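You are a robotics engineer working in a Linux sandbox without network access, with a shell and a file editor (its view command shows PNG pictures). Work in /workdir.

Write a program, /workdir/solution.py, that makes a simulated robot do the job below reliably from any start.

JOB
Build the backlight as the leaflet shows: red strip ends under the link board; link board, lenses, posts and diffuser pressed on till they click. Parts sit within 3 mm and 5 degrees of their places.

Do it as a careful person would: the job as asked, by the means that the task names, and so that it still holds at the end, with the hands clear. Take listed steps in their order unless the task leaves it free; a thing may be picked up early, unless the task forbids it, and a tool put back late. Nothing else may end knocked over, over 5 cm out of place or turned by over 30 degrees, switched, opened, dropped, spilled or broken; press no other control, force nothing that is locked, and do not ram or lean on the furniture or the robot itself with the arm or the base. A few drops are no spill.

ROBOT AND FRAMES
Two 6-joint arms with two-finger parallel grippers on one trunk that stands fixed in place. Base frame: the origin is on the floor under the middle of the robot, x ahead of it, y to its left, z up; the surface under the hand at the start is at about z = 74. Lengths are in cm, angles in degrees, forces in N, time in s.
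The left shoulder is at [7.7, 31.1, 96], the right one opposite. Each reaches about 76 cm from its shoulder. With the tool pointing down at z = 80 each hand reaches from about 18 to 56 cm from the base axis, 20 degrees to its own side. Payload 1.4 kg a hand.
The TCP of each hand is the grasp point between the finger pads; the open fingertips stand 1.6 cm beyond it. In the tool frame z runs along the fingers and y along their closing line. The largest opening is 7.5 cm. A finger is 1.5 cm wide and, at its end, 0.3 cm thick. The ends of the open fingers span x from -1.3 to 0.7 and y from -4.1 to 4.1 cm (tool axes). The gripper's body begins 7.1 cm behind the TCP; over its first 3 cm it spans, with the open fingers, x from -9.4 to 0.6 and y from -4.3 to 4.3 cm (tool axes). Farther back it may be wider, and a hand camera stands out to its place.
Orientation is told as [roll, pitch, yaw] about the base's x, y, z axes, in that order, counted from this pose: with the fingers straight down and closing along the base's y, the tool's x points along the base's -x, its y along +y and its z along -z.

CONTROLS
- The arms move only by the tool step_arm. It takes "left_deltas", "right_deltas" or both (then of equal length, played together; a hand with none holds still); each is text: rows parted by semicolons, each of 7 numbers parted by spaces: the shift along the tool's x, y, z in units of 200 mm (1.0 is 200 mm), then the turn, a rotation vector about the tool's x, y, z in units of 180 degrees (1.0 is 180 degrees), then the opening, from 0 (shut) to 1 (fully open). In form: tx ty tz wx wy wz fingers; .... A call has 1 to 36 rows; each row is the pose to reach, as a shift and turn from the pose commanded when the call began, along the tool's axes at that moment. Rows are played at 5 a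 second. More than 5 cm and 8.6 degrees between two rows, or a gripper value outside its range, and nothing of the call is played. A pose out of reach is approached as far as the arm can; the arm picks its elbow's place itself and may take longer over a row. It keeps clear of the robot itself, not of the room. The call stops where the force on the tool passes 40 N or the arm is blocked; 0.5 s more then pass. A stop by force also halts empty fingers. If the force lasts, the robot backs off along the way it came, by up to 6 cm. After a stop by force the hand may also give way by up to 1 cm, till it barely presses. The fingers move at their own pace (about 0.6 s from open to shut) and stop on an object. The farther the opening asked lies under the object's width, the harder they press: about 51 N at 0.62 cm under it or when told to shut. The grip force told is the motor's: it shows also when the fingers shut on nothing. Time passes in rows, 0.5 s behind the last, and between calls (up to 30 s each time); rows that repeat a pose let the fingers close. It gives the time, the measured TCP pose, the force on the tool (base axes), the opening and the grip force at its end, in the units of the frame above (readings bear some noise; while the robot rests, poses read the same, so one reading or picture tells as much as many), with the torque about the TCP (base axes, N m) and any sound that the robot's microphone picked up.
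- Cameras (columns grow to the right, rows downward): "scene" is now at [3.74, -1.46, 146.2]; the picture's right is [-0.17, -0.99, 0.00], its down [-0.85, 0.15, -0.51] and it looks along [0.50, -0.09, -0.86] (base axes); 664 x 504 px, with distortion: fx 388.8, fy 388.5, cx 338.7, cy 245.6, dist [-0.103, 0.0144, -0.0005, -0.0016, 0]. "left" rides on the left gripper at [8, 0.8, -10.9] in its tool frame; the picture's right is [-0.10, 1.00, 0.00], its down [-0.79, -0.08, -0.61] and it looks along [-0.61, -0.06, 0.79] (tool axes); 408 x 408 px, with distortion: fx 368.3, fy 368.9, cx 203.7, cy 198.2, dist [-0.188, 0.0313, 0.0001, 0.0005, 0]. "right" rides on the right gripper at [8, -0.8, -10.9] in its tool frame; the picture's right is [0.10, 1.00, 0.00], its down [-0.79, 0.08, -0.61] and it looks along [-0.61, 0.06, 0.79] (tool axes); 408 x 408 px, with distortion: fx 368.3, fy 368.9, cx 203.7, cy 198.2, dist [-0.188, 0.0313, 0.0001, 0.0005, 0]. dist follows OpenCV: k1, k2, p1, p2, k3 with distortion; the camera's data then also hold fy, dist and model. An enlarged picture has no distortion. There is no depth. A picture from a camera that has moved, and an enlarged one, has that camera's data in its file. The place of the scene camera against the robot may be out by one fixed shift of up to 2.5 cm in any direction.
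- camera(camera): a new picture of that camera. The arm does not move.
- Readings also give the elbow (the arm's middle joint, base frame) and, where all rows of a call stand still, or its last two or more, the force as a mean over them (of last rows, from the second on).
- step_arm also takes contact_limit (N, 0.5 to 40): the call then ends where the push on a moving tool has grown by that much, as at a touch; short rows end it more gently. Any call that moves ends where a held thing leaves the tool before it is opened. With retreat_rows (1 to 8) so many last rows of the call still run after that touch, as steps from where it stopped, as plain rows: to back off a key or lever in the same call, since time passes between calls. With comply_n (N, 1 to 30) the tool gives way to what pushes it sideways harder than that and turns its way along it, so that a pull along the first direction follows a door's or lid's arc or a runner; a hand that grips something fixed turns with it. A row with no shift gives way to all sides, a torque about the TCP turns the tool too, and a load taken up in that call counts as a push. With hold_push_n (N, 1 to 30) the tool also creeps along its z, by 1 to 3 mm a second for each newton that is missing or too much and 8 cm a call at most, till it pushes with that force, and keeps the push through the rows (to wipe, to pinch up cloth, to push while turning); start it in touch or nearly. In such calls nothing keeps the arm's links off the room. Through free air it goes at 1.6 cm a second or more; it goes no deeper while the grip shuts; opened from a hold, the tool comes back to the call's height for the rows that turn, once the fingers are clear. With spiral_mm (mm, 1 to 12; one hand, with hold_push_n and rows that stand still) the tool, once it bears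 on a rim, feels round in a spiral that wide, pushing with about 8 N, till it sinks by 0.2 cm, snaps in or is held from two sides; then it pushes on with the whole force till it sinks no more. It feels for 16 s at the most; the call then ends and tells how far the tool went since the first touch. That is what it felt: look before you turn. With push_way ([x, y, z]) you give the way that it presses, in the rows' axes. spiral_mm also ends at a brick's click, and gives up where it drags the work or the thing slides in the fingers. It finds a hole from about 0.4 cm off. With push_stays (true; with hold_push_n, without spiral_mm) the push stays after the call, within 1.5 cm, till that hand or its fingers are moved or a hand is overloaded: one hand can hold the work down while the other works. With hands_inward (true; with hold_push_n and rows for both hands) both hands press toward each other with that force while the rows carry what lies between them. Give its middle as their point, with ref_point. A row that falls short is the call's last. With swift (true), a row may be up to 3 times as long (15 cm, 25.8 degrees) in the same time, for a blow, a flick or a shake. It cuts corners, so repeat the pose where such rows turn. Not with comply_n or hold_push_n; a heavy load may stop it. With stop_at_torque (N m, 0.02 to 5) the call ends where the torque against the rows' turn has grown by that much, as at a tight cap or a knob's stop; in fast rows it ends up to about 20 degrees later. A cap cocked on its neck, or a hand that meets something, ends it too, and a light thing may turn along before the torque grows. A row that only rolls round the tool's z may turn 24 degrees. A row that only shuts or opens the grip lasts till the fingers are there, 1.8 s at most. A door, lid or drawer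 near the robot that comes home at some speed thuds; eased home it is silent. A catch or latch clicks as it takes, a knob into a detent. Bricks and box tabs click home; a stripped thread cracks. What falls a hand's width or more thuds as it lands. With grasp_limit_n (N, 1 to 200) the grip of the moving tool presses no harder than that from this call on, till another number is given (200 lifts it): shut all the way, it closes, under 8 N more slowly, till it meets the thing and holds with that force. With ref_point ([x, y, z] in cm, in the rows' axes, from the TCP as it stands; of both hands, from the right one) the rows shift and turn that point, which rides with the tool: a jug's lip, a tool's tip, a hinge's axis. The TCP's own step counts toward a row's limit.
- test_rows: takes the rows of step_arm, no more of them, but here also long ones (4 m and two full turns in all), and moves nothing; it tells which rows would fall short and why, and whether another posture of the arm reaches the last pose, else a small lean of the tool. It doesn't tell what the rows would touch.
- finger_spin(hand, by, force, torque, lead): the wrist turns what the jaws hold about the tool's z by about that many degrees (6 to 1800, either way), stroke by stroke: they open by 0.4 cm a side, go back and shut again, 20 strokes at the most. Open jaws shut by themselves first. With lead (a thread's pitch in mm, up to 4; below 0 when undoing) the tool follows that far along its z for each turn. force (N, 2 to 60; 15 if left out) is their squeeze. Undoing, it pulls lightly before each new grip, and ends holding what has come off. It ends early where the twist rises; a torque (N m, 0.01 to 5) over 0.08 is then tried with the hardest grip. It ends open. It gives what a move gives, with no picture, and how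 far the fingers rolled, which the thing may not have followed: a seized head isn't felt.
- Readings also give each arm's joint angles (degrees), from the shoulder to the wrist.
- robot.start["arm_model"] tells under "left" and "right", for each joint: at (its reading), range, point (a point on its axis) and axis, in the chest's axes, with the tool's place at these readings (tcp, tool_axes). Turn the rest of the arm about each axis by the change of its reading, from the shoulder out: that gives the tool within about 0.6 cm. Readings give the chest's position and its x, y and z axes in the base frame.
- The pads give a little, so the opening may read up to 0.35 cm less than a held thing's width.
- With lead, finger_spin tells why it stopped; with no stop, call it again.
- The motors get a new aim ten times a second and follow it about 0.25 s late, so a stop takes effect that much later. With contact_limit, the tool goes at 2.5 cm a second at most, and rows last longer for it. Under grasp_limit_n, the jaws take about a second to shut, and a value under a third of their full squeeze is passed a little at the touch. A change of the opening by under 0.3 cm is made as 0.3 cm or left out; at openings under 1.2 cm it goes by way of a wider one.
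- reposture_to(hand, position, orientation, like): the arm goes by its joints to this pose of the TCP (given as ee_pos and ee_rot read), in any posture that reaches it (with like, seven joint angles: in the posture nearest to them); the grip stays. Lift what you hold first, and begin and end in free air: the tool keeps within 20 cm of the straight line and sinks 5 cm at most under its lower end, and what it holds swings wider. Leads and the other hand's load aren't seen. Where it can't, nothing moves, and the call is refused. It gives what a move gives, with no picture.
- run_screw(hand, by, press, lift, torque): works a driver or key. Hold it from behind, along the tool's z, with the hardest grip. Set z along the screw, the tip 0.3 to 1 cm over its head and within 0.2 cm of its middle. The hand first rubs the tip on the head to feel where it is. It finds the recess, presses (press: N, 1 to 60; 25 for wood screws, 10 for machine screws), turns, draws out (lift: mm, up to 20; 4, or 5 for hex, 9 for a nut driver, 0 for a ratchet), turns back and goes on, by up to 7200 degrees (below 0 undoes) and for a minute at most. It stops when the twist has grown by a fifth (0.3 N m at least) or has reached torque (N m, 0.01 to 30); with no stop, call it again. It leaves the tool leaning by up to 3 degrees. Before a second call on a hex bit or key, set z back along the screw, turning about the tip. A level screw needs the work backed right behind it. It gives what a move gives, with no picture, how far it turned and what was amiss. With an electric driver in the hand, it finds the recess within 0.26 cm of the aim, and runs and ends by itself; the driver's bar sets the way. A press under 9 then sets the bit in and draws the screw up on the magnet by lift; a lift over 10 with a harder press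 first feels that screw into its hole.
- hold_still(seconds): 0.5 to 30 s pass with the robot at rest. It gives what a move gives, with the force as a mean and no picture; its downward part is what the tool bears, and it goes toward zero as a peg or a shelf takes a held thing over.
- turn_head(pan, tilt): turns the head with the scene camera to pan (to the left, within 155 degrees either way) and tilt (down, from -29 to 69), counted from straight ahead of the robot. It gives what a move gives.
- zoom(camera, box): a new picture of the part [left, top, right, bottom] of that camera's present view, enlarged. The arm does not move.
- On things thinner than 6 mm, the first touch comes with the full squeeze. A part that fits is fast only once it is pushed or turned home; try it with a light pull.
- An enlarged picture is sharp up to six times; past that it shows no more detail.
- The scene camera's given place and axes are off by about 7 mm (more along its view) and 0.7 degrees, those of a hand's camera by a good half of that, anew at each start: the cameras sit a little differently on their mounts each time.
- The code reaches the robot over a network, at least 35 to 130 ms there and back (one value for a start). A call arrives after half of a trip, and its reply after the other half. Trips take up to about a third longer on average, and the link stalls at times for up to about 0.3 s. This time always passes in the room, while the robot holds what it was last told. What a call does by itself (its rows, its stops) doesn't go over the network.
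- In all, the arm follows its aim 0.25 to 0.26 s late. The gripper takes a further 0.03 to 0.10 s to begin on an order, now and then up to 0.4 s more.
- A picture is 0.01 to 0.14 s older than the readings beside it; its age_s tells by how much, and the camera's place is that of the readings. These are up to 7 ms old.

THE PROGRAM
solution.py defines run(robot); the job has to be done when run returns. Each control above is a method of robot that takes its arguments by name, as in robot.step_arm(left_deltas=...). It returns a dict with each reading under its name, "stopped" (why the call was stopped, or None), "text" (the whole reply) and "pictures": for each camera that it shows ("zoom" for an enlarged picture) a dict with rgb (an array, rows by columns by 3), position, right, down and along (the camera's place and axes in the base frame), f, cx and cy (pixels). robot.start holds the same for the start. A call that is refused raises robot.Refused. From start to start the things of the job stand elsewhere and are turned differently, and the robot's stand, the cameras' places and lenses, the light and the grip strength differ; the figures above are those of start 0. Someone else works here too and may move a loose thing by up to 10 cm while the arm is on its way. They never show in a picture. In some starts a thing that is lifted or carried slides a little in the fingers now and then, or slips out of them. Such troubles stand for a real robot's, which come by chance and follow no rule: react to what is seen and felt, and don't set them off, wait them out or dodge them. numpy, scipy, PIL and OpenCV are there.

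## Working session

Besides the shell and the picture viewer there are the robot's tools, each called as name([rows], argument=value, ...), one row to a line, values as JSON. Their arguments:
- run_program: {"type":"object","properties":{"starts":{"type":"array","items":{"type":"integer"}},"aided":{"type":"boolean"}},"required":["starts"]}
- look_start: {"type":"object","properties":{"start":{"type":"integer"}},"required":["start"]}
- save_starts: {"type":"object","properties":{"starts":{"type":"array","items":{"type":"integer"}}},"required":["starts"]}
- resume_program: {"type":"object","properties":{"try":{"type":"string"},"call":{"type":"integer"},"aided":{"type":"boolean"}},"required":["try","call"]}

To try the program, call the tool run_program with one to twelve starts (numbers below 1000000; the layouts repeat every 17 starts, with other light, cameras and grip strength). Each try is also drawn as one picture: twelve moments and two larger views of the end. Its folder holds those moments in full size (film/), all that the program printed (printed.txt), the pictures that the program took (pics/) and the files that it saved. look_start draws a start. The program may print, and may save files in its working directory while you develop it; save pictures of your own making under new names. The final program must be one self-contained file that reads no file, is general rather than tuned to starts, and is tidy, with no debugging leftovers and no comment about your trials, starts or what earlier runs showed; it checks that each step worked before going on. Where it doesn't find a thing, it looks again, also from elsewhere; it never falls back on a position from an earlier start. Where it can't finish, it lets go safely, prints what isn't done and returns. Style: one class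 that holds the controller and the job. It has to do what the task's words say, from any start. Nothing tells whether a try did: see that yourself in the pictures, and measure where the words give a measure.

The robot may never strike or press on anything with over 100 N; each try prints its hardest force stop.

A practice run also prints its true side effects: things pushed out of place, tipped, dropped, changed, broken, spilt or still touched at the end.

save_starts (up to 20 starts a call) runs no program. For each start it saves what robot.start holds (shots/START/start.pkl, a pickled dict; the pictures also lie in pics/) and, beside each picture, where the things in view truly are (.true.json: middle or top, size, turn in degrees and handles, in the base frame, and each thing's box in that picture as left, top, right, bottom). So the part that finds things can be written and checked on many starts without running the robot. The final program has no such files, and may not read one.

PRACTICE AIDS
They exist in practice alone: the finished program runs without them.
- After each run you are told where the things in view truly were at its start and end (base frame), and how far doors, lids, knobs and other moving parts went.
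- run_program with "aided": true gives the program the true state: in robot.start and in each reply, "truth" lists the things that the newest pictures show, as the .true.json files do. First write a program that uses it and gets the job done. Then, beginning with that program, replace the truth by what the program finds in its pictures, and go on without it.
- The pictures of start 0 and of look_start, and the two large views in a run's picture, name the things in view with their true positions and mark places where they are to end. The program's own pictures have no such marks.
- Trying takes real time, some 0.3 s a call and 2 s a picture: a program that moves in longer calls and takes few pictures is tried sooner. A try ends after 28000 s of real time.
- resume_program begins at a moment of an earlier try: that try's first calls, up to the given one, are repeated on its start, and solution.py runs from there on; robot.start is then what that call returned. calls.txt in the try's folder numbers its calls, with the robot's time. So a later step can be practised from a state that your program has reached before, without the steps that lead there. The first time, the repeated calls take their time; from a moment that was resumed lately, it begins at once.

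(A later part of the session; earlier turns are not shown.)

View /tmp/m0.png

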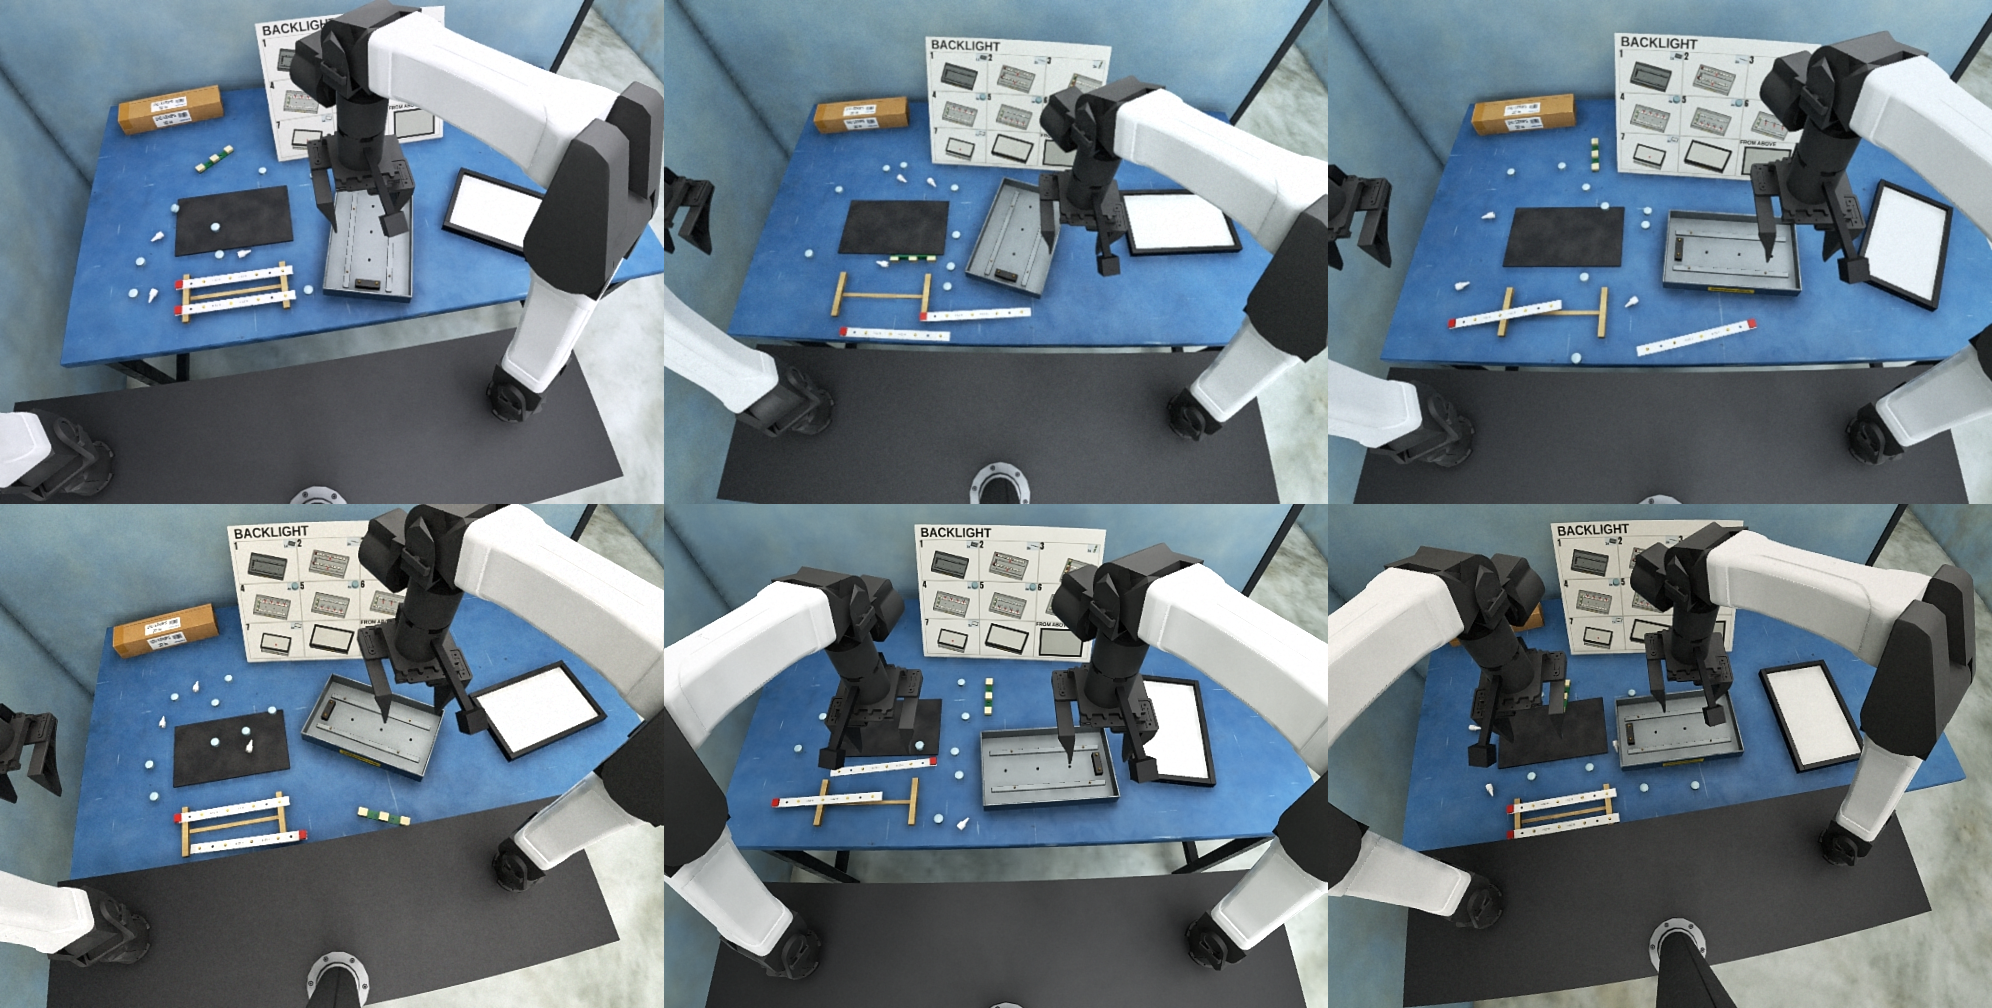

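View /tmp/m1.png

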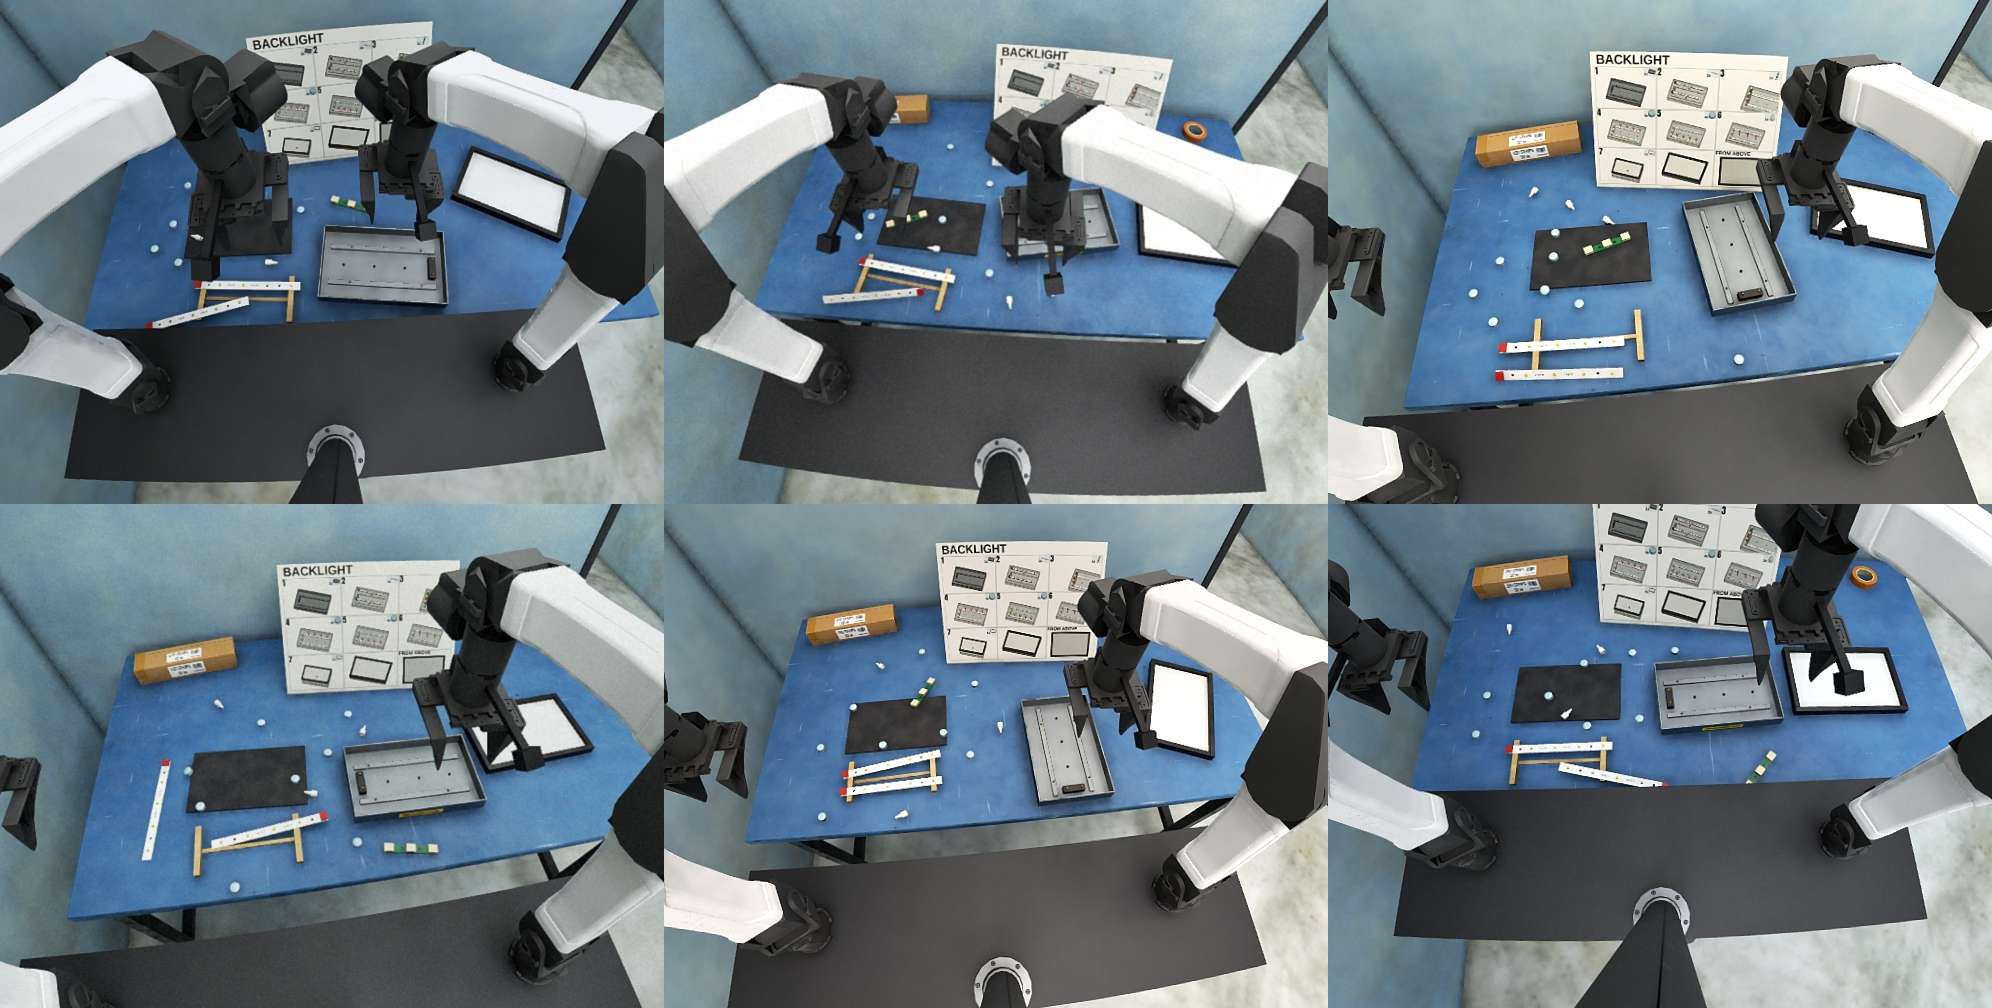

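View /tmp/m2.png

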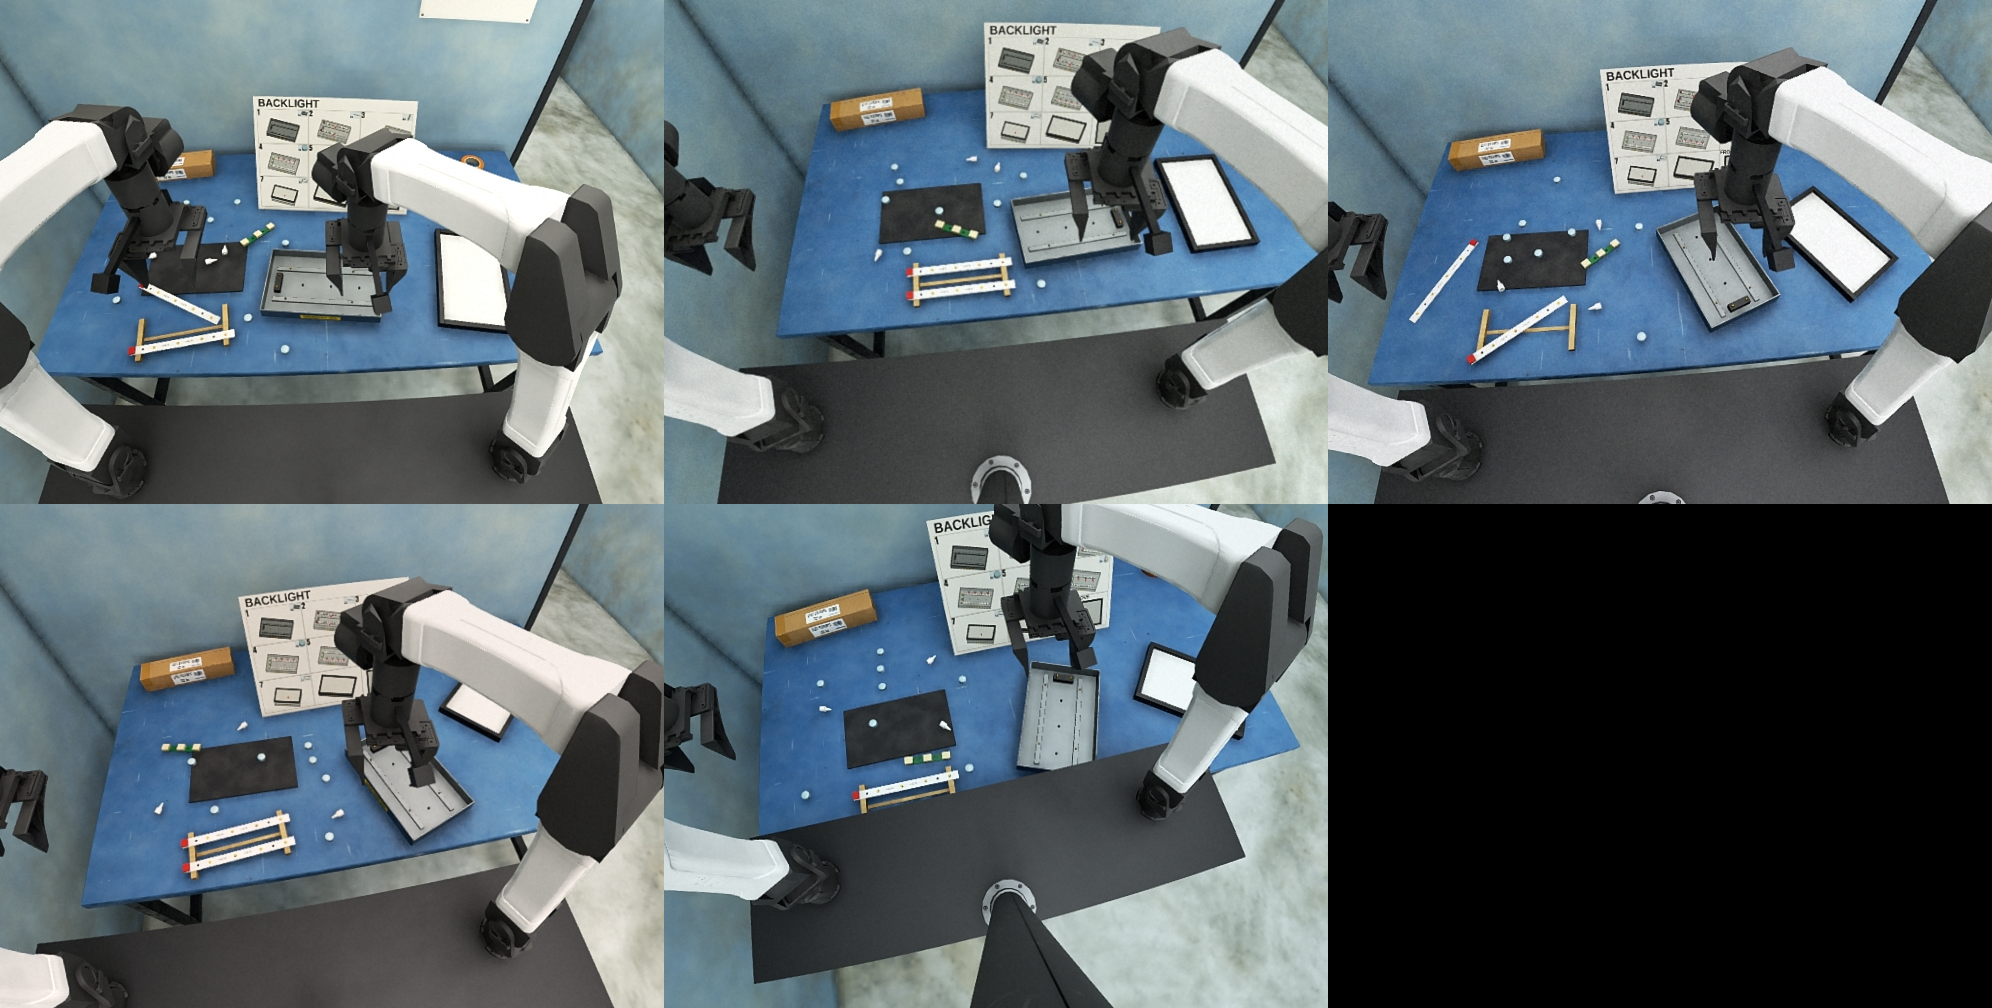

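```bash
cd /workdir; python3 -c "
import json,pickle
for i in range(17):
    d=pickle.load(open(f'shots/{i}/start.pkl','rb'))
    print('---',i,d['left_ee_pos'],d['right_ee_pos'],d['head pan, tilt'],d['pictures']['scene']['position'],d['chest position'])
    T={}
    for c in ['scene','left','right']:
        for t in json.load(open(f'shots/{i}/pics/000_{c}.true.json'))['things']:
            T[(t['name'],tuple(t['centre']))]=t
    by={}
    for (n,c),t in sorted(T.items()):
        by.setdefault(n,[]).append('(%.1f %.1f %.1f y%d t%d)'%(*c,t['yaw'],t['tilt']))
    for n in by: print('  ',n,len(by[n]),' '.join(by[n]))
"
cat > solution.py <<'E'
def run(robot):
    from PIL import Image
    print([m for m in dir(robot) if not m.startswith('_')])
    r=robot.reposture_to(hand='right',position=[20,-55,105],orientation=[0,0,0])
    print(r['text'])
    r=robot.turn_head(pan=-8,tilt=40)
    print(r['text'], r['pictures'].keys())
    r=robot.camera(camera='scene')
    p=r['pictures']['scene']
    import numpy as np
    for k,b in enumerate([[230,120,460,300]]):
        r=robot.zoom(camera='scene',box=b)
        print(r['text'])
        print({a:(b if a!='rgb' else b.shape) for a,b in r['pictures']['zoom'].items()})
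E
```

```text
--- 0 [26.52, 45.69, 100.0] [31.11, -11.72, 99.95] [-9.9, 59.2] [  3.74  -1.46 146.2 ] [-0.01, -0.01, 96.0]
   backlight pan 1 (42.7 -17.6 75.6 y-15 t0)
   framed diffuser 1 (43.4 -49.9 75.0 y-121 t0)
   frosted lens 8 (33.2 -3.1 74.5 y101 t0) (37.7 31.3 74.5 y-84 t0) (43.8 14.0 74.5 y173 t0) (44.7 30.5 74.5 y-111 t0) (50.4 14.7 75.1 y-47 t0) (57.1 23.9 75.0 y65 t37) (61.7 -8.0 74.5 y40 t0) (65.1 3.8 74.5 y-104 t0)
   light strip 2 (32.3 11.0 75.6 y-90 t0) (37.7 11.0 75.6 y-90 t0)
   link board 1 (70.8 15.1 74.5 y36 t0)
   support post 3 (36.4 27.5 74.6 y-21 t90) (43.4 8.8 74.6 y104 t90) (50.2 27.4 74.6 y-57 t90)
--- 1 [30.11, 55.26, 95.92] [31.29, -11.53, 95.87] [0.4, 62.5] [3.3000e+00 5.0000e-02 1.4573e+02] [-0.01, -0.02, 95.99]
   backlight pan 1 (45.2 -3.9 75.6 y-17 t0)
   framed diffuser 1 (50.0 -42.8 75.0 y93 t0)
   frosted lens 8 (32.3 12.0 74.5 y-155 t0) (37.1 11.7 74.5 y3 t0) (39.7 45.3 74.5 y-127 t0) (45.2 11.1 74.5 y-94 t0) (58.2 42.4 74.5 y-2 t0) (58.8 12.5 74.5 y85 t0) (65.1 31.2 74.5 y143 t0) (66.2 26.7 74.5 y110 t0)
   light strip 2 (21.7 22.2 74.4 y-91 t0) (26.1 5.5 75.0 y-85 t3)
   link board 1 (38.6 20.2 74.8 y-178 t90)
   support post 3 (37.5 27.3 74.6 y-104 t90) (60.3 18.3 74.6 y42 t90) (61.5 26.3 74.6 y52 t90)
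--- 2 [28.59, 43.07, 99.08] [28.16, -17.86, 101.36] [-0.4, 60.3] [ 3.6800e+00 -5.0000e-02  1.4605e+02] [-0.0, -0.02, 96.0]
   backlight pan 1 (42.7 -14.2 75.6 y-95 t0)
   framed diffuser 1 (45.6 -53.3 75.0 y152 t0)
   frosted lens 8 (21.1 15.7 74.5 y-80 t0) (37.5 15.8 74.5 y113 t0) (49.9 3.7 74.5 y-6 t0) (53.6 3.3 74.5 y176 t0) (54.6 12.8 75.1 y-127 t0) (60.4 17.8 74.5 y51 t0) (65.5 36.7 74.5 y152 t0) (67.1 24.4 74.5 y-153 t0)
   light strip 2 (25.1 -6.6 74.4 y103 t0) (29.1 30.5 75.6 y-81 t6)
   link board 1 (70.6 16.6 74.5 y96 t0)
   support post 3 (31.9 6.1 74.6 y-52 t90) (35.7 40.9 74.6 y113 t90) (52.6 39.4 74.6 y-73 t90)
--- 3 [28.35, 42.66, 95.5] [28.33, -17.25, 102.19] [-10.2, 63.8] [  2.96  -1.36 145.56] [-0.02, 0.0, 96.0]
   backlight pan 1 (41.6 -15.7 75.6 y-122 t0)
   framed diffuser 1 (39.7 -54.3 75.0 y102 t0)
   frosted lens 8 (33.6 32.4 74.5 y12 t0) (41.3 33.8 74.5 y-28 t0) (43.8 19.0 75.1 y-133 t0) (45.3 12.1 75.1 y62 t0) (49.6 5.9 75.1 y-19 t0) (54.6 18.9 74.5 y58 t0) (58.2 28.7 74.5 y-80 t0) (61.1 15.6 74.5 y55 t0)
   light strip 2 (20.8 13.4 75.1 y87 t4) (27.7 16.0 75.6 y-90 t0)
   link board 1 (21.3 -13.4 74.5 y-23 t0)
   support post 3 (41.5 11.4 75.2 y162 t90) (51.7 31.2 74.6 y175 t90) (60.3 23.4 74.6 y170 t90)
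--- 4 [35.06, 18.01, 95.86] [30.49, -13.31, 99.76] [-1.5, 60.3] [  3.67  -0.22 146.04] [-0.0, -0.0, 96.0]
   backlight pan 1 (41.1 -9.6 75.6 y92 t0)
   framed diffuser 1 (50.6 -38.0 75.0 y-8 t0)
   frosted lens 8 (30.5 12.5 74.5 y120 t0) (39.9 8.7 74.5 y-152 t0) (45.6 9.8 74.5 y164 t0) (47.0 17.5 75.1 y179 t0) (47.3 45.3 74.5 y-82 t0) (54.6 7.8 74.5 y43 t0) (55.7 41.3 74.5 y27 t0) (64.6 9.1 74.5 y-121 t0)
   light strip 2 (34.6 35.7 75.6 y-87 t0) (42.4 25.2 74.4 y95 t0)
   link board 1 (60.2 2.5 74.5 y88 t0)
   parts board 1 (52.5 26.0 74.3 y-90 t0)
   strip rest 1 (34.3 27.4 74.6 y-90 t0)
   support post 1 (29.5 7.5 74.6 y137 t90)
--- 5 [29.03, 16.73, 98.63] [32.32, -8.44, 95.73] [-10.1, 66.3] [  2.53  -1.26 145.22] [-0.0, -0.0, 95.99]
   backlight pan 1 (38.2 -7.8 75.6 y-91 t0)
   framed diffuser 1 (37.6 -40.7 75.0 y-177 t0)
   frosted lens 7 (24.3 -9.3 74.5 y10 t0) (25.5 1.6 74.5 y-151 t0) (32.0 12.8 74.5 y8 t0) (32.0 25.7 74.5 y-161 t0) (49.8 1.3 74.5 y169 t0) (53.0 23.6 74.5 y-76 t0) (54.7 -5.1 74.5 y-29 t0)
   light strip 2 (19.6 19.0 75.6 y-89 t0) (25.0 19.1 75.6 y-89 t0)
   link board 1 (51.0 17.7 75.0 y80 t6)
   strip rest 1 (22.3 19.1 74.6 y-89 t0)
   support post 3 (30.0 34.8 74.6 y22 t90) (36.1 6.5 74.6 y-88 t90) (46.3 39.3 74.6 y77 t90)
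--- 6 [24.87, 10.94, 101.93] [30.92, -12.25, 95.83] [-2.8, 63.6] [  3.1   -0.38 145.58] [0.01, 0.0, 95.98]
   backlight pan 1 (30.5 -11.7 75.6 y83 t0)
   framed diffuser 1 (48.8 -46.9 75.0 y61 t0)
   frosted lens 7 (33.5 27.8 74.5 y80 t0) (34.0 34.5 74.5 y-87 t0) (37.7 40.9 74.5 y-165 t0) (44.2 37.4 74.5 y128 t0) (46.3 6.4 74.5 y166 t0) (49.8 31.9 75.1 y12 t0) (55.5 35.5 74.5 y-146 t0)
   light strip 2 (21.4 28.3 75.6 y-79 t6) (27.4 17.9 75.6 y-93 t0)
   link board 1 (47.1 -5.9 74.5 y-21 t0)
   strip rest 1 (24.7 18.1 74.6 y-93 t0)
   support post 3 (32.9 12.8 74.6 y82 t90) (40.0 30.9 75.2 y-106 t90) (43.7 26.8 75.2 y-156 t90)
--- 7 [31.28, 23.67, 95.71] [26.93, -4.1, 95.91] [3.6, 62.6] [  3.27   0.49 145.72] [-0.01, 0.01, 96.01]
   backlight pan 1 (46.8 -10.6 75.6 y-80 t0)
   framed diffuser 1 (47.4 -45.3 75.0 y85 t0)
   frosted lens 8 (28.8 -9.2 74.5 y160 t0) (32.8 5.2 74.5 y167 t0) (40.4 38.3 74.5 y-176 t0) (46.2 17.9 75.1 y36 t0) (46.3 36.5 74.5 y113 t0) (55.8 44.2 74.5 y122 t0) (58.4 7.1 74.5 y75 t0) (71.1 19.4 74.5 y-155 t0)
   light strip 2 (25.3 31.0 74.9 y99 t48) (32.0 24.3 75.6 y-97 t0)
   link board 1 (45.7 26.9 75.1 y23 t0)
   support post 3 (25.9 0.1 74.6 y11 t90) (38.0 18.9 75.2 y-94 t90) (62.2 32.7 74.6 y-83 t90)
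--- 8 [29.31, 41.73, 95.6] [35.67, -25.29, 95.84] [-6.2, 56.2] [  4.27  -0.95 146.65] [-0.02, -0.01, 95.99]
   backlight pan 1 (46.5 -20.1 75.6 y5 t0)
   framed diffuser 1 (53.1 -54.3 75.0 y-110 t0)
   frosted lens 8 (23.2 -16.4 74.5 y-60 t0) (35.4 29.6 74.5 y-122 t0) (37.7 12.8 74.5 y-11 t0) (41.3 19.7 74.9 y10 t32) (42.1 34.5 74.5 y80 t0) (49.0 18.2 75.1 y86 t0) (49.4 29.9 74.5 y-95 t0) (55.2 18.1 75.1 y-116 t0)
   light strip 2 (23.8 16.3 74.9 y-94 t43) (29.3 15.8 75.4 y-91 t3)
   link board 1 (51.0 6.8 75.1 y18 t0)
   support post 3 (57.4 6.3 74.7 y45 t86) (62.9 15.0 74.6 y33 t90) (68.1 24.4 74.6 y-31 t90)
--- 9 [29.34, 41.68, 97.43] [31.35, -23.78, 101.45] [-8.9, 54.5] [  4.48  -1.42 146.93] [-0.01, 0.01, 96.01]
   backlight pan 1 (44.7 -23.7 75.6 y-91 t0)
   framed diffuser 1 (53.1 -54.0 75.0 y-86 t0)
   frosted lens 8 (27.0 13.6 74.5 y16 t0) (32.3 -9.8 74.5 y-53 t0) (44.4 20.4 75.1 y-79 t0) (48.1 0.6 75.1 y178 t0) (53.7 23.6 74.9 y-74 t27) (54.1 -7.2 74.5 y-29 t0) (64.6 -13.5 74.5 y158 t0) (65.2 7.2 74.5 y-83 t0)
   light strip 2 (37.1 6.6 75.3 y96 t3) (46.1 29.8 74.4 y175 t0)
   link board 1 (29.4 -19.7 74.5 y-11 t0)
   support post 3 (44.4 -2.2 74.8 y-105 t82) (59.3 -16.2 74.6 y152 t90) (72.5 17.2 74.6 y39 t90)
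--- 10 [27.33, 44.8, 95.7] [33.23, -21.24, 95.8] [-5.9, 61.1] [  3.5   -0.83 145.93] [-0.0, -0.01, 95.99]
   backlight pan 1 (41.2 -19.4 75.6 y1 t0)
   framed diffuser 1 (50.5 -52.9 75.0 y-22 t0)
   frosted lens 8 (29.4 36.8 74.5 y44 t0) (41.7 3.0 74.5 y165 t0) (46.1 23.9 75.1 y12 t0) (47.3 39.8 74.5 y-1 t0) (48.1 9.2 75.1 y64 t0) (58.2 32.5 75.1 y161 t0) (63.0 0.6 74.5 y4 t0) (76.3 15.0 74.5 y-72 t0)
   light strip 2 (35.0 21.3 75.6 y-88 t0) (40.6 21.4 75.6 y-81 t0)
   link board 1 (61.2 14.3 75.0 y-118 t6)
   support post 3 (28.3 18.9 74.6 y-70 t90) (48.4 -4.8 74.6 y-1 t90) (72.6 27.0 74.6 y-130 t90)
--- 11 [28.27, 42.98, 95.55] [27.64, -19.0, 102.2] [-1.8, 68.8] [  2.19  -0.21 144.93] [0.0, -0.01, 96.0]
   backlight pan 1 (40.4 -13.5 75.6 y-86 t0)
   framed diffuser 1 (43.9 -44.9 75.0 y-90 t0)
   frosted lens 8 (32.3 41.1 74.5 y-100 t0) (33.5 15.7 74.5 y70 t0) (34.9 4.1 74.5 y86 t0) (41.2 25.0 75.1 y-135 t0) (42.4 40.2 74.5 y48 t0) (49.8 17.3 75.1 y-35 t0) (52.8 5.8 74.5 y149 t0) (53.2 -4.5 74.5 y39 t0)
   light strip 2 (21.3 9.4 75.4 y78 t5) (28.2 21.4 75.6 y-89 t0)
   link board 1 (21.9 -21.3 74.5 y48 t0)
   support post 3 (36.5 20.2 75.2 y138 t90) (54.3 13.7 74.6 y-142 t90) (61.7 37.8 74.6 y10 t90)
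--- 12 [32.27, 23.03, 100.21] [32.37, -8.24, 95.76] [-2.3, 53.6] [  4.71  -0.38 147.07] [0.0, 0.01, 96.0]
   backlight pan 1 (45.2 -0.9 75.6 y-96 t0)
   framed diffuser 1 (46.0 -37.8 75.0 y170 t0)
   frosted lens 7 (29.9 7.6 74.5 y-68 t0) (37.5 16.3 74.5 y-52 t0) (42.7 49.0 74.5 y154 t0) (57.0 53.6 74.5 y-9 t0) (58.6 8.8 74.5 y-26 t0) (67.4 30.3 74.5 y-34 t0) (74.1 23.6 74.5 y110 t0)
   light strip 2 (31.6 30.1 75.6 y-80 t0) (41.9 33.5 74.8 y-115 t4)
   link board 1 (61.4 16.3 74.9 y43 t4)
   strip rest 1 (34.2 30.6 74.6 y-80 t0)
   support post 3 (53.1 27.2 75.2 y12 t90) (54.9 43.6 75.2 y23 t90) (56.5 24.4 75.2 y-82 t90)
--- 13 [29.84, 40.59, 97.89] [27.44, -18.94, 101.56] [-6.0, 61.8] [  3.38  -0.84 145.83] [-0.0, -0.01, 96.0]
   backlight pan 1 (44.7 -22.2 75.6 y94 t0)
   framed diffuser 1 (48.8 -57.2 75.0 y1 t0)
   frosted lens 8 (31.1 -12.3 74.5 y-144 t0) (42.2 16.7 74.5 y60 t0) (52.0 9.1 75.1 y66 t0) (53.1 -4.9 74.5 y-93 t0) (56.8 22.3 75.1 y49 t0) (61.0 -12.4 74.5 y179 t0) (62.5 19.1 74.5 y-171 t0) (67.6 20.7 74.5 y26 t0)
   light strip 2 (31.2 4.9 75.6 y-89 t0) (36.6 5.0 75.6 y-89 t0)
   link board 1 (46.3 5.2 75.1 y-25 t0)
   support post 3 (41.7 23.5 74.6 y-23 t90) (64.6 -6.2 74.6 y160 t90) (67.9 0.5 74.6 y-89 t90)
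--- 14 [27.7, 44.4, 100.34] [30.11, -14.09, 101.53] [-4.5, 57.5] [  4.11  -0.69 146.46] [-0.0, -0.01, 96.01]
   backlight pan 1 (42.2 -15.2 75.6 y21 t0)
   framed diffuser 1 (46.8 -44.9 75.0 y-148 t0)
   frosted lens 8 (26.9 2.1 74.5 y-39 t0) (47.2 32.6 75.1 y44 t0) (48.5 25.4 75.1 y27 t0) (53.7 33.9 75.1 y165 t0) (53.8 17.9 75.1 y63 t0) (54.5 1.5 74.5 y43 t0) (57.9 30.7 74.5 y67 t0) (71.9 23.2 74.5 y36 t0)
   light strip 2 (30.2 27.8 75.1 y-55 t4) (43.7 47.7 74.4 y152 t0)
   link board 1 (47.3 10.7 74.9 y38 t4)
   support post 3 (34.1 11.9 74.6 y-76 t90) (40.7 33.4 75.2 y-84 t90) (55.6 11.3 74.6 y8 t90)
--- 15 [28.83, 42.58, 95.64] [29.54, -15.42, 100.34] [-10.2, 55.0] [  4.37  -1.61 146.85] [0.0, -0.0, 95.99]
   backlight pan 1 (42.4 -26.4 75.6 y-159 t0)
   framed diffuser 1 (64.7 -57.6 75.0 y-47 t0)
   frosted lens 8 (31.7 -6.7 74.5 y-66 t0) (42.2 17.5 74.5 y80 t0) (46.0 -8.2 74.5 y116 t0) (51.6 -5.8 74.5 y-83 t0) (54.2 6.3 75.1 y-66 t0) (55.8 23.2 75.1 y-170 t0) (56.1 -5.3 74.5 y27 t0) (60.5 -16.4 74.5 y86 t0)
   light strip 2 (30.7 12.0 75.6 y-84 t0) (36.0 12.6 75.6 y-84 t0)
   link board 1 (60.7 26.1 74.9 y167 t4)
   support post 3 (36.4 -9.1 74.6 y-67 t90) (44.6 30.0 74.6 y155 t90) (65.1 11.0 74.6 y-52 t90)
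--- 16 [28.17, 43.79, 95.71] [30.07, -14.44, 98.87] [-13.2, 68.8] [  2.01  -1.55 144.92] [0.01, 0.02, 96.0]
   backlight pan 1 (30.7 -21.2 75.6 y158 t0)
   framed diffuser 1 (31.0 -57.1 75.0 y-126 t0)
   frosted lens 8 (23.9 1.7 74.5 y176 t0) (26.0 38.3 74.5 y-64 t0) (39.5 21.4 75.1 y-20 t0) (46.6 -1.2 74.5 y-132 t0) (49.3 18.4 74.5 y-145 t0) (54.2 33.8 74.5 y-91 t0) (54.7 18.4 74.5 y-149 t0) (60.0 17.9 74.5 y-35 t0)
   light strip 1 (23.0 15.8 75.6 y-91 t0)
   link board 1 (28.3 10.3 74.5 y-5 t0)
   strip rest 1 (20.3 15.8 74.6 y-91 t0)
   support post 3 (34.7 4.9 75.2 y40 t90) (46.4 32.6 74.6 y71 t90) (54.3 5.3 74.6 y127 t90)
```

run_program(starts=[0], aided=true)

```text
start 0: the program crashed; ended at 0 s after 1 calls; force stops 0; side effects: none; picture: runs/002_start0/film.png
truly, at the start (base frame, cm): backlight pan middle [42.7, -17.6, 75.6], turned -15.0 degrees; light strip middle [32.3, 11.0, 75.6], turned -90.0 degrees; light strip middle [37.7, 11.0, 75.6], turned -90.0 degrees; link board middle [70.8, 15.1, 74.5], turned 36.0 degrees; frosted lens middle [57.1, 23.9, 75.0], turned 65.0 degrees; frosted lens middle [37.7, 31.3, 74.5], turned -84.0 degrees; frosted lens middle [44.7, 30.5, 74.5], turned -111.0 degrees; frosted lens middle [33.2, -3.1, 74.5], turned 101.0 degrees; frosted lens middle [50.4, 14.7, 75.1], turned -47.0 degrees; frosted lens middle [65.1, 3.8, 74.5], turned -104.0 degrees; frosted lens middle [43.8, 14.0, 74.5], turned 173.0 degrees; frosted lens middle [61.7, -8.0, 74.5], turned 40.0 degrees; support post middle [36.4, 27.5, 74.6], turned -21.0 degrees; support post middle [50.2, 27.4, 74.6], turned -57.0 degrees; support post middle [43.4, 8.8, 74.6], turned 104.0 degrees; framed diffuser middle [43.4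, -49.9, 75.0], turned -121.0 degrees
truly, at the end (base frame, cm): backlight pan middle [42.7, -17.6, 75.6], turned -15.0 degrees; light strip middle [32.3, 11.0, 75.6], turned -90.0 degrees; light strip middle [37.7, 11.0, 75.6], turned -90.0 degrees; link board middle [70.8, 15.1, 74.5], turned 36.0 degrees; frosted lens middle [57.1, 23.9, 75.0], turned 65.0 degrees; frosted lens middle [37.7, 31.3, 74.5], turned -84.0 degrees; frosted lens middle [44.7, 30.5, 74.5], turned -111.0 degrees; frosted lens middle [33.2, -3.1, 74.5], turned 101.0 degrees; frosted lens middle [50.4, 14.7, 75.1], turned -47.0 degrees; frosted lens middle [65.1, 3.8, 74.5], turned -104.0 degrees; frosted lens middle [43.8, 14.0, 74.5], turned 173.0 degrees; frosted lens middle [61.7, -8.0, 74.5], turned 40.0 degrees; support post middle [36.4, 27.5, 74.6], turned -21.0 degrees; support post middle [50.2, 27.4, 74.6], turned -57.0 degrees; support post middle [43.4, 8.8, 74.6], turned 104.0 degrees; framed diffuser middle [43.4, -49.9, 75.0], turned -121.0 degrees
['Refused', 'start']
Traceback (most recent call last):
  File "solution.py", line 4, in run
    r=robot.reposture_to(hand='right',position=[20,-55,105],orientation=[0,0,0])
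Refused: it found no way there; nothing moved
```

```bash
cd /workdir; cat > solution.py <<'E'
import numpy as np
def run(robot):
    rows=';'.join('%f %f %f 0 0 0 1'%(0.0,-0.2*(i+1),0) for i in range(9))
    r=robot.step_arm(right_deltas=rows)
    print(r['text'], r['pictures'].keys())
    r=robot.turn_head(pan=-8,tilt=40)
    print(r['text'], r['pictures'].keys())
    r=robot.camera(camera='scene')
    p=r['pictures']['scene']
    for k,b in enumerate([[230,130,470,320],[240,140,350,230],[340,140,450,230],[240,200,350,290],[340,200,450,290],[240,240,350,330],[340,240,450,330]]):
        r=robot.zoom(camera='scene',box=b)
        print(r['text'])
        print({a:(b if a!='rgb' else b.shape) for a,b in r['pictures']['zoom'].items()})
E
```

```text
(no output)
```

run_program(starts=[0])

```text
start 0: the program ran to its end; ended at 4 s after 10 calls; force stops 0; side effects: none; picture: runs/003_start0/film.png
truly, at the start (base frame, cm): backlight pan middle [42.7, -17.6, 75.6], turned -15.0 degrees; light strip middle [32.3, 11.0, 75.6], turned -90.0 degrees; light strip middle [37.7, 11.0, 75.6], turned -90.0 degrees; link board middle [70.8, 15.1, 74.5], turned 36.0 degrees; frosted lens middle [57.1, 23.9, 75.0], turned 65.0 degrees; frosted lens middle [37.7, 31.3, 74.5], turned -84.0 degrees; frosted lens middle [44.7, 30.5, 74.5], turned -111.0 degrees; frosted lens middle [33.2, -3.1, 74.5], turned 101.0 degrees; frosted lens middle [50.4, 14.7, 75.1], turned -47.0 degrees; frosted lens middle [65.1, 3.8, 74.5], turned -104.0 degrees; frosted lens middle [43.8, 14.0, 74.5], turned 173.0 degrees; frosted lens middle [61.7, -8.0, 74.5], turned 40.0 degrees; support post middle [36.4, 27.5, 74.6], turned -21.0 degrees; support post middle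 [50.2, 27.4, 74.6], turned -57.0 degrees; support post middle [43.4, 8.8, 74.6], turned 104.0 degrees; framed diffuser middle [43.4, -49.9, 75.0], turned -121.0 degrees
truly, at the end (base frame, cm): backlight pan middle [42.7, -17.6, 75.6], turned -15.0 degrees; light strip middle [32.3, 11.0, 75.6], turned -90.0 degrees; light strip middle [37.7, 11.0, 75.6], turned -90.0 degrees; link board middle [70.8, 15.1, 74.5], turned 36.0 degrees; frosted lens middle [57.1, 23.9, 75.0], turned 65.0 degrees; frosted lens middle [37.7, 31.3, 74.5], turned -84.0 degrees; frosted lens middle [44.7, 30.5, 74.5], turned -111.0 degrees; frosted lens middle [33.2, -3.1, 74.5], turned 101.0 degrees; frosted lens middle [50.4, 14.7, 75.1], turned -47.0 degrees; frosted lens middle [65.1, 3.8, 74.5], turned -104.0 degrees; frosted lens middle [43.8, 14.0, 74.5], turned 173.0 degrees; frosted lens middle [61.7, -8.0, 74.5], turned 40.0 degrees; support post middle [36.4, 27.5, 74.6], turned -21.0 degrees; support post middle [50.2, 27.4, 74.6], turned -57.0 degrees; support post middle [43.4, 8.8, 74.6], turned 104.0 degrees; framed diffuser middle [43.4, -49.9, 75.0], turned -121.0 degrees
right_ee_rot: [-0.2, -0.1, 0.0]
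right_ft_force: [-1.1, 0.7, -1.2]
right_moment: [-0.02, 0.0, 0.02]
right_width: 7.5
right_gripper_force: 0.0
right_joint angles: [-31.0, 16.3, 0.0, 82.7, 80.9, 90.1, -31.1]
right_elbow: [14.0, -34.8, 121.29]
chest position: [-0.01, -0.01, 96.0]
chest axes: [[1.0, 0.0, 0.0], [0.0, 1.0, 0.0], [0.0, 0.0, 1.0]]
head pan, tilt: [-8.1, 40.0] dict_keys([])
2.60 times; it has an f, cx and cy of its own
{'position': array([  6.34,  -1.55, 149.5 ]), 'right': array([-0.1403, -0.9901,  0.    ]), 'down': array([-0.6364,  0.0902, -0.7661]), 'along': array([ 0.7585, -0.1075, -0.6427]), 'f': 1010.9, 'cx': 300.6, 'cy': 307.3, 'age_s': 0.091, 'rgb': (504, 664, 3)}
5.52 times; it has an f, cx and cy of its own
{'position': array([  6.34,  -1.55, 149.5 ]), 'right': array([-0.1403, -0.9901,  0.    ]), 'down': array([-0.6364,  0.0902, -0.7661]), 'along': array([ 0.7585, -0.1075, -0.6427]), 'f': 2144.4, 'cx': 576.0, 'cy': 590.5, 'age_s': 0.084, 'rgb': (504, 664, 3)}
5.49 times; it has an f, cx and cy of its own
{'position': array([  6.34,  -1.55, 149.5 ]), 'right': array([-0.1403, -0.9901,  0.    ]), 'down': array([-0.6364,  0.0902, -0.7661]), 'along': array([ 0.7585, -0.1075, -0.6427]), 'f': 2135.5, 'cx': 17.1, 'cy': 590.1, 'age_s': 0.088, 'rgb': (504, 664, 3)}
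5.56 times; it has an f, cx and cy of its own
{'position': array([  6.34,  -1.55, 149.5 ]), 'right': array([-0.1403, -0.9901,  0.    ]), 'down': array([-0.6364,  0.0902, -0.7661]), 'along': array([ 0.7585, -0.1075, -0.6427]), 'f': 2162.2, 'cx': 576.7, 'cy': 255.3, 'age_s': 0.091, 'rgb': (504, 664, 3)}
5.54 times; it has an f, cx and cy of its own
{'position': array([  6.34,  -1.55, 149.5 ]), 'right': array([-0.1403, -0.9901,  0.    ]), 'down': array([-0.6364,  0.0902, -0.7661]), 'along': array([ 0.7585, -0.1075, -0.6427]), 'f': 2153.2, 'cx': 16.5, 'cy': 255.2, 'age_s': 0.085, 'rgb': (504, 664, 3)}
5.54 times; it has an f, cx and cy of its own
{'position': array([  6.34,  -1.55, 149.5 ]), 'right': array([-0.1403, -0.9901,  0.    ]), 'down': array([-0.6364,  0.0902, -0.7661]), 'along': array([ 0.7585, -0.1075, -0.6427]), 'f': 2155.5, 'cx': 576.7, 'cy': 30.9, 'age_s': 0.088, 'rgb': (504, 664, 3)}
5.52 times; it has an f, cx and cy of its own
{'position': array([  6.34,  -1.55, 149.5 ]), 'right': array([-0.1403, -0.9901,  0.    ]), 'down': array([-0.6364,  0.0902, -0.7661]), 'along': array([ 0.7585, -0.1075, -0.6427]), 'f': 2144.4, 'cx': 16.5, 'cy': 31.3, 'age_s': 0.092, 'rgb': (504, 664, 3)}
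```

```bash
cd /workdir; ls -R runs/003_start0; cat runs/003_start0/calls.txt; head -40 runs/003_start0/printed.txt
```

```text
runs/003_start0:
calls.txt
film
film.png
pics
printed.txt
solution.py

runs/003_start0/film:
00_0s.png
01_0s.png
02_0s.png
03_4s.png
04_4s.png
05_4s.png
06_4s.png
07_4s.png
08_4s.png
09_4s.png
10_4s.png
11_4s.png

runs/003_start0/pics:
000_left.json
000_left.png
000_right.json
000_right.png
000_scene.json
000_scene.png
003_scene.json
003_scene.png
004_zoom.json
004_zoom.png
005_zoom.json
005_zoom.png
006_zoom.json
006_zoom.png
007_zoom.json
007_zoom.png
008_zoom.json
008_zoom.png
009_zoom.json
009_zoom.png
010_zoom.json
010_zoom.png
1 2.4 s step_arm
2 3.6 s turn_head
3 3.7 s camera
4 3.8 s zoom
5 3.8 s zoom
6 3.9 s zoom
7 4.0 s zoom
8 4.0 s zoom
9 4.1 s zoom
10 4.2 s zoom
time_s: 2.4
left_ee_pos: [26.52, 45.69, 100.0]
left_ee_rot: [0.9, 0.1, 0.4]
left_ft_force: [-0.2, -0.2, 0.0]
left_moment: [0.0, 0.0, -0.03]
left_width: 7.5
left_gripper_force: 0.1
left_joint angles: [-31.8, 4.6, 0.0, 95.3, 79.7, 90.8, -31.4]
left_elbow: [9.5, 32.19, 122.31]
right_ee_pos: [31.14, -47.73, 99.47]
right_ee_rot: [-0.2, 0.0, 0.2]
right_ft_force: [-1.6, 0.1, -0.7]
right_moment: [-0.02, 0.01, 0.0]
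right_width: 7.5
right_gripper_force: 0.0
right_joint angles: [-30.8, 16.0, 0.0, 82.9, 81.0, 90.2, -31.0]
right_elbow: [14.01, -34.8, 121.4]
right joints allow a turn about the tool's z of: [160.0, -80.0]
chest position: [-0.01, -0.01, 96.0]
chest axes: [[1.0, 0.0, 0.0], [0.0, 1.0, 0.0], [0.0, 0.0, 1.0]]
head pan, tilt: [-9.9, 59.2] dict_keys([])
time_s: 3.6
left_ee_pos: [26.52, 45.69, 100.0]
left_ee_rot: [0.9, 0.1, 0.4]
left_ft_force: [-0.4, -0.1, -0.5]
left_moment: [-0.01, 0.01, -0.02]
left_width: 7.5
left_gripper_force: 0.0
left_joint angles: [-31.8, 4.6, 0.0, 95.3, 79.7, 90.8, -31.4]
left_elbow: [9.5, 32.19, 122.31]
right_ee_pos: [31.21, -47.87, 99.42]
right_ee_rot: [-0.2, -0.1, 0.0]
right_ft_force: [-1.1, 0.7, -1.2]
right_moment: [-0.02, 0.0, 0.02]
right_width: 7.5
right_gripper_force: 0.0
right_joint angles: [-31.0, 16.3, 0.0, 82.7, 80.9, 90.1, -31.1]
right_elbow: [14.0, -34.8, 121.29]
chest position: [-0.01, -0.01, 96.0]
chest axes: [[1.0, 0.0, 0.0], [0.0, 1.0, 0.0], [0.0, 0.0, 1.0]]
```

View /workdir/runs/003_start0/film.png

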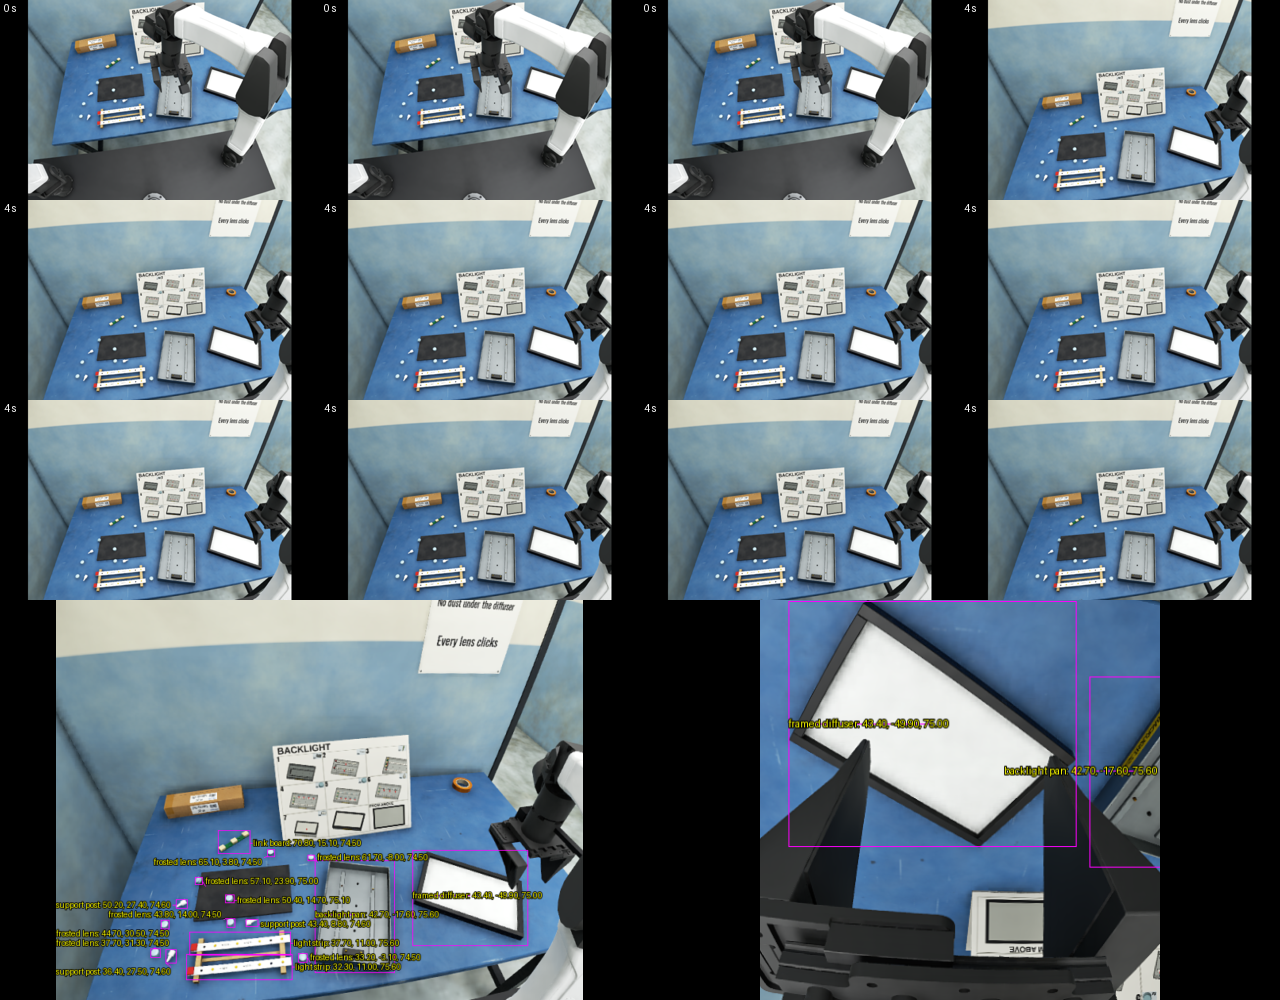

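```bash
cd /workdir; python3 -c "
from PIL import Image
import numpy as np
ims=[np.array(Image.open(f'runs/003_start0/pics/{i:03d}_zoom.png').convert('RGB')) for i in range(5,9)]
Image.fromarray(np.vstack([np.hstack(ims[:2]),np.hstack(ims[2:])])).resize((1992,1512),Image.LANCZOS).save('/tmp/a.png')"
```

```text
(no output)
```

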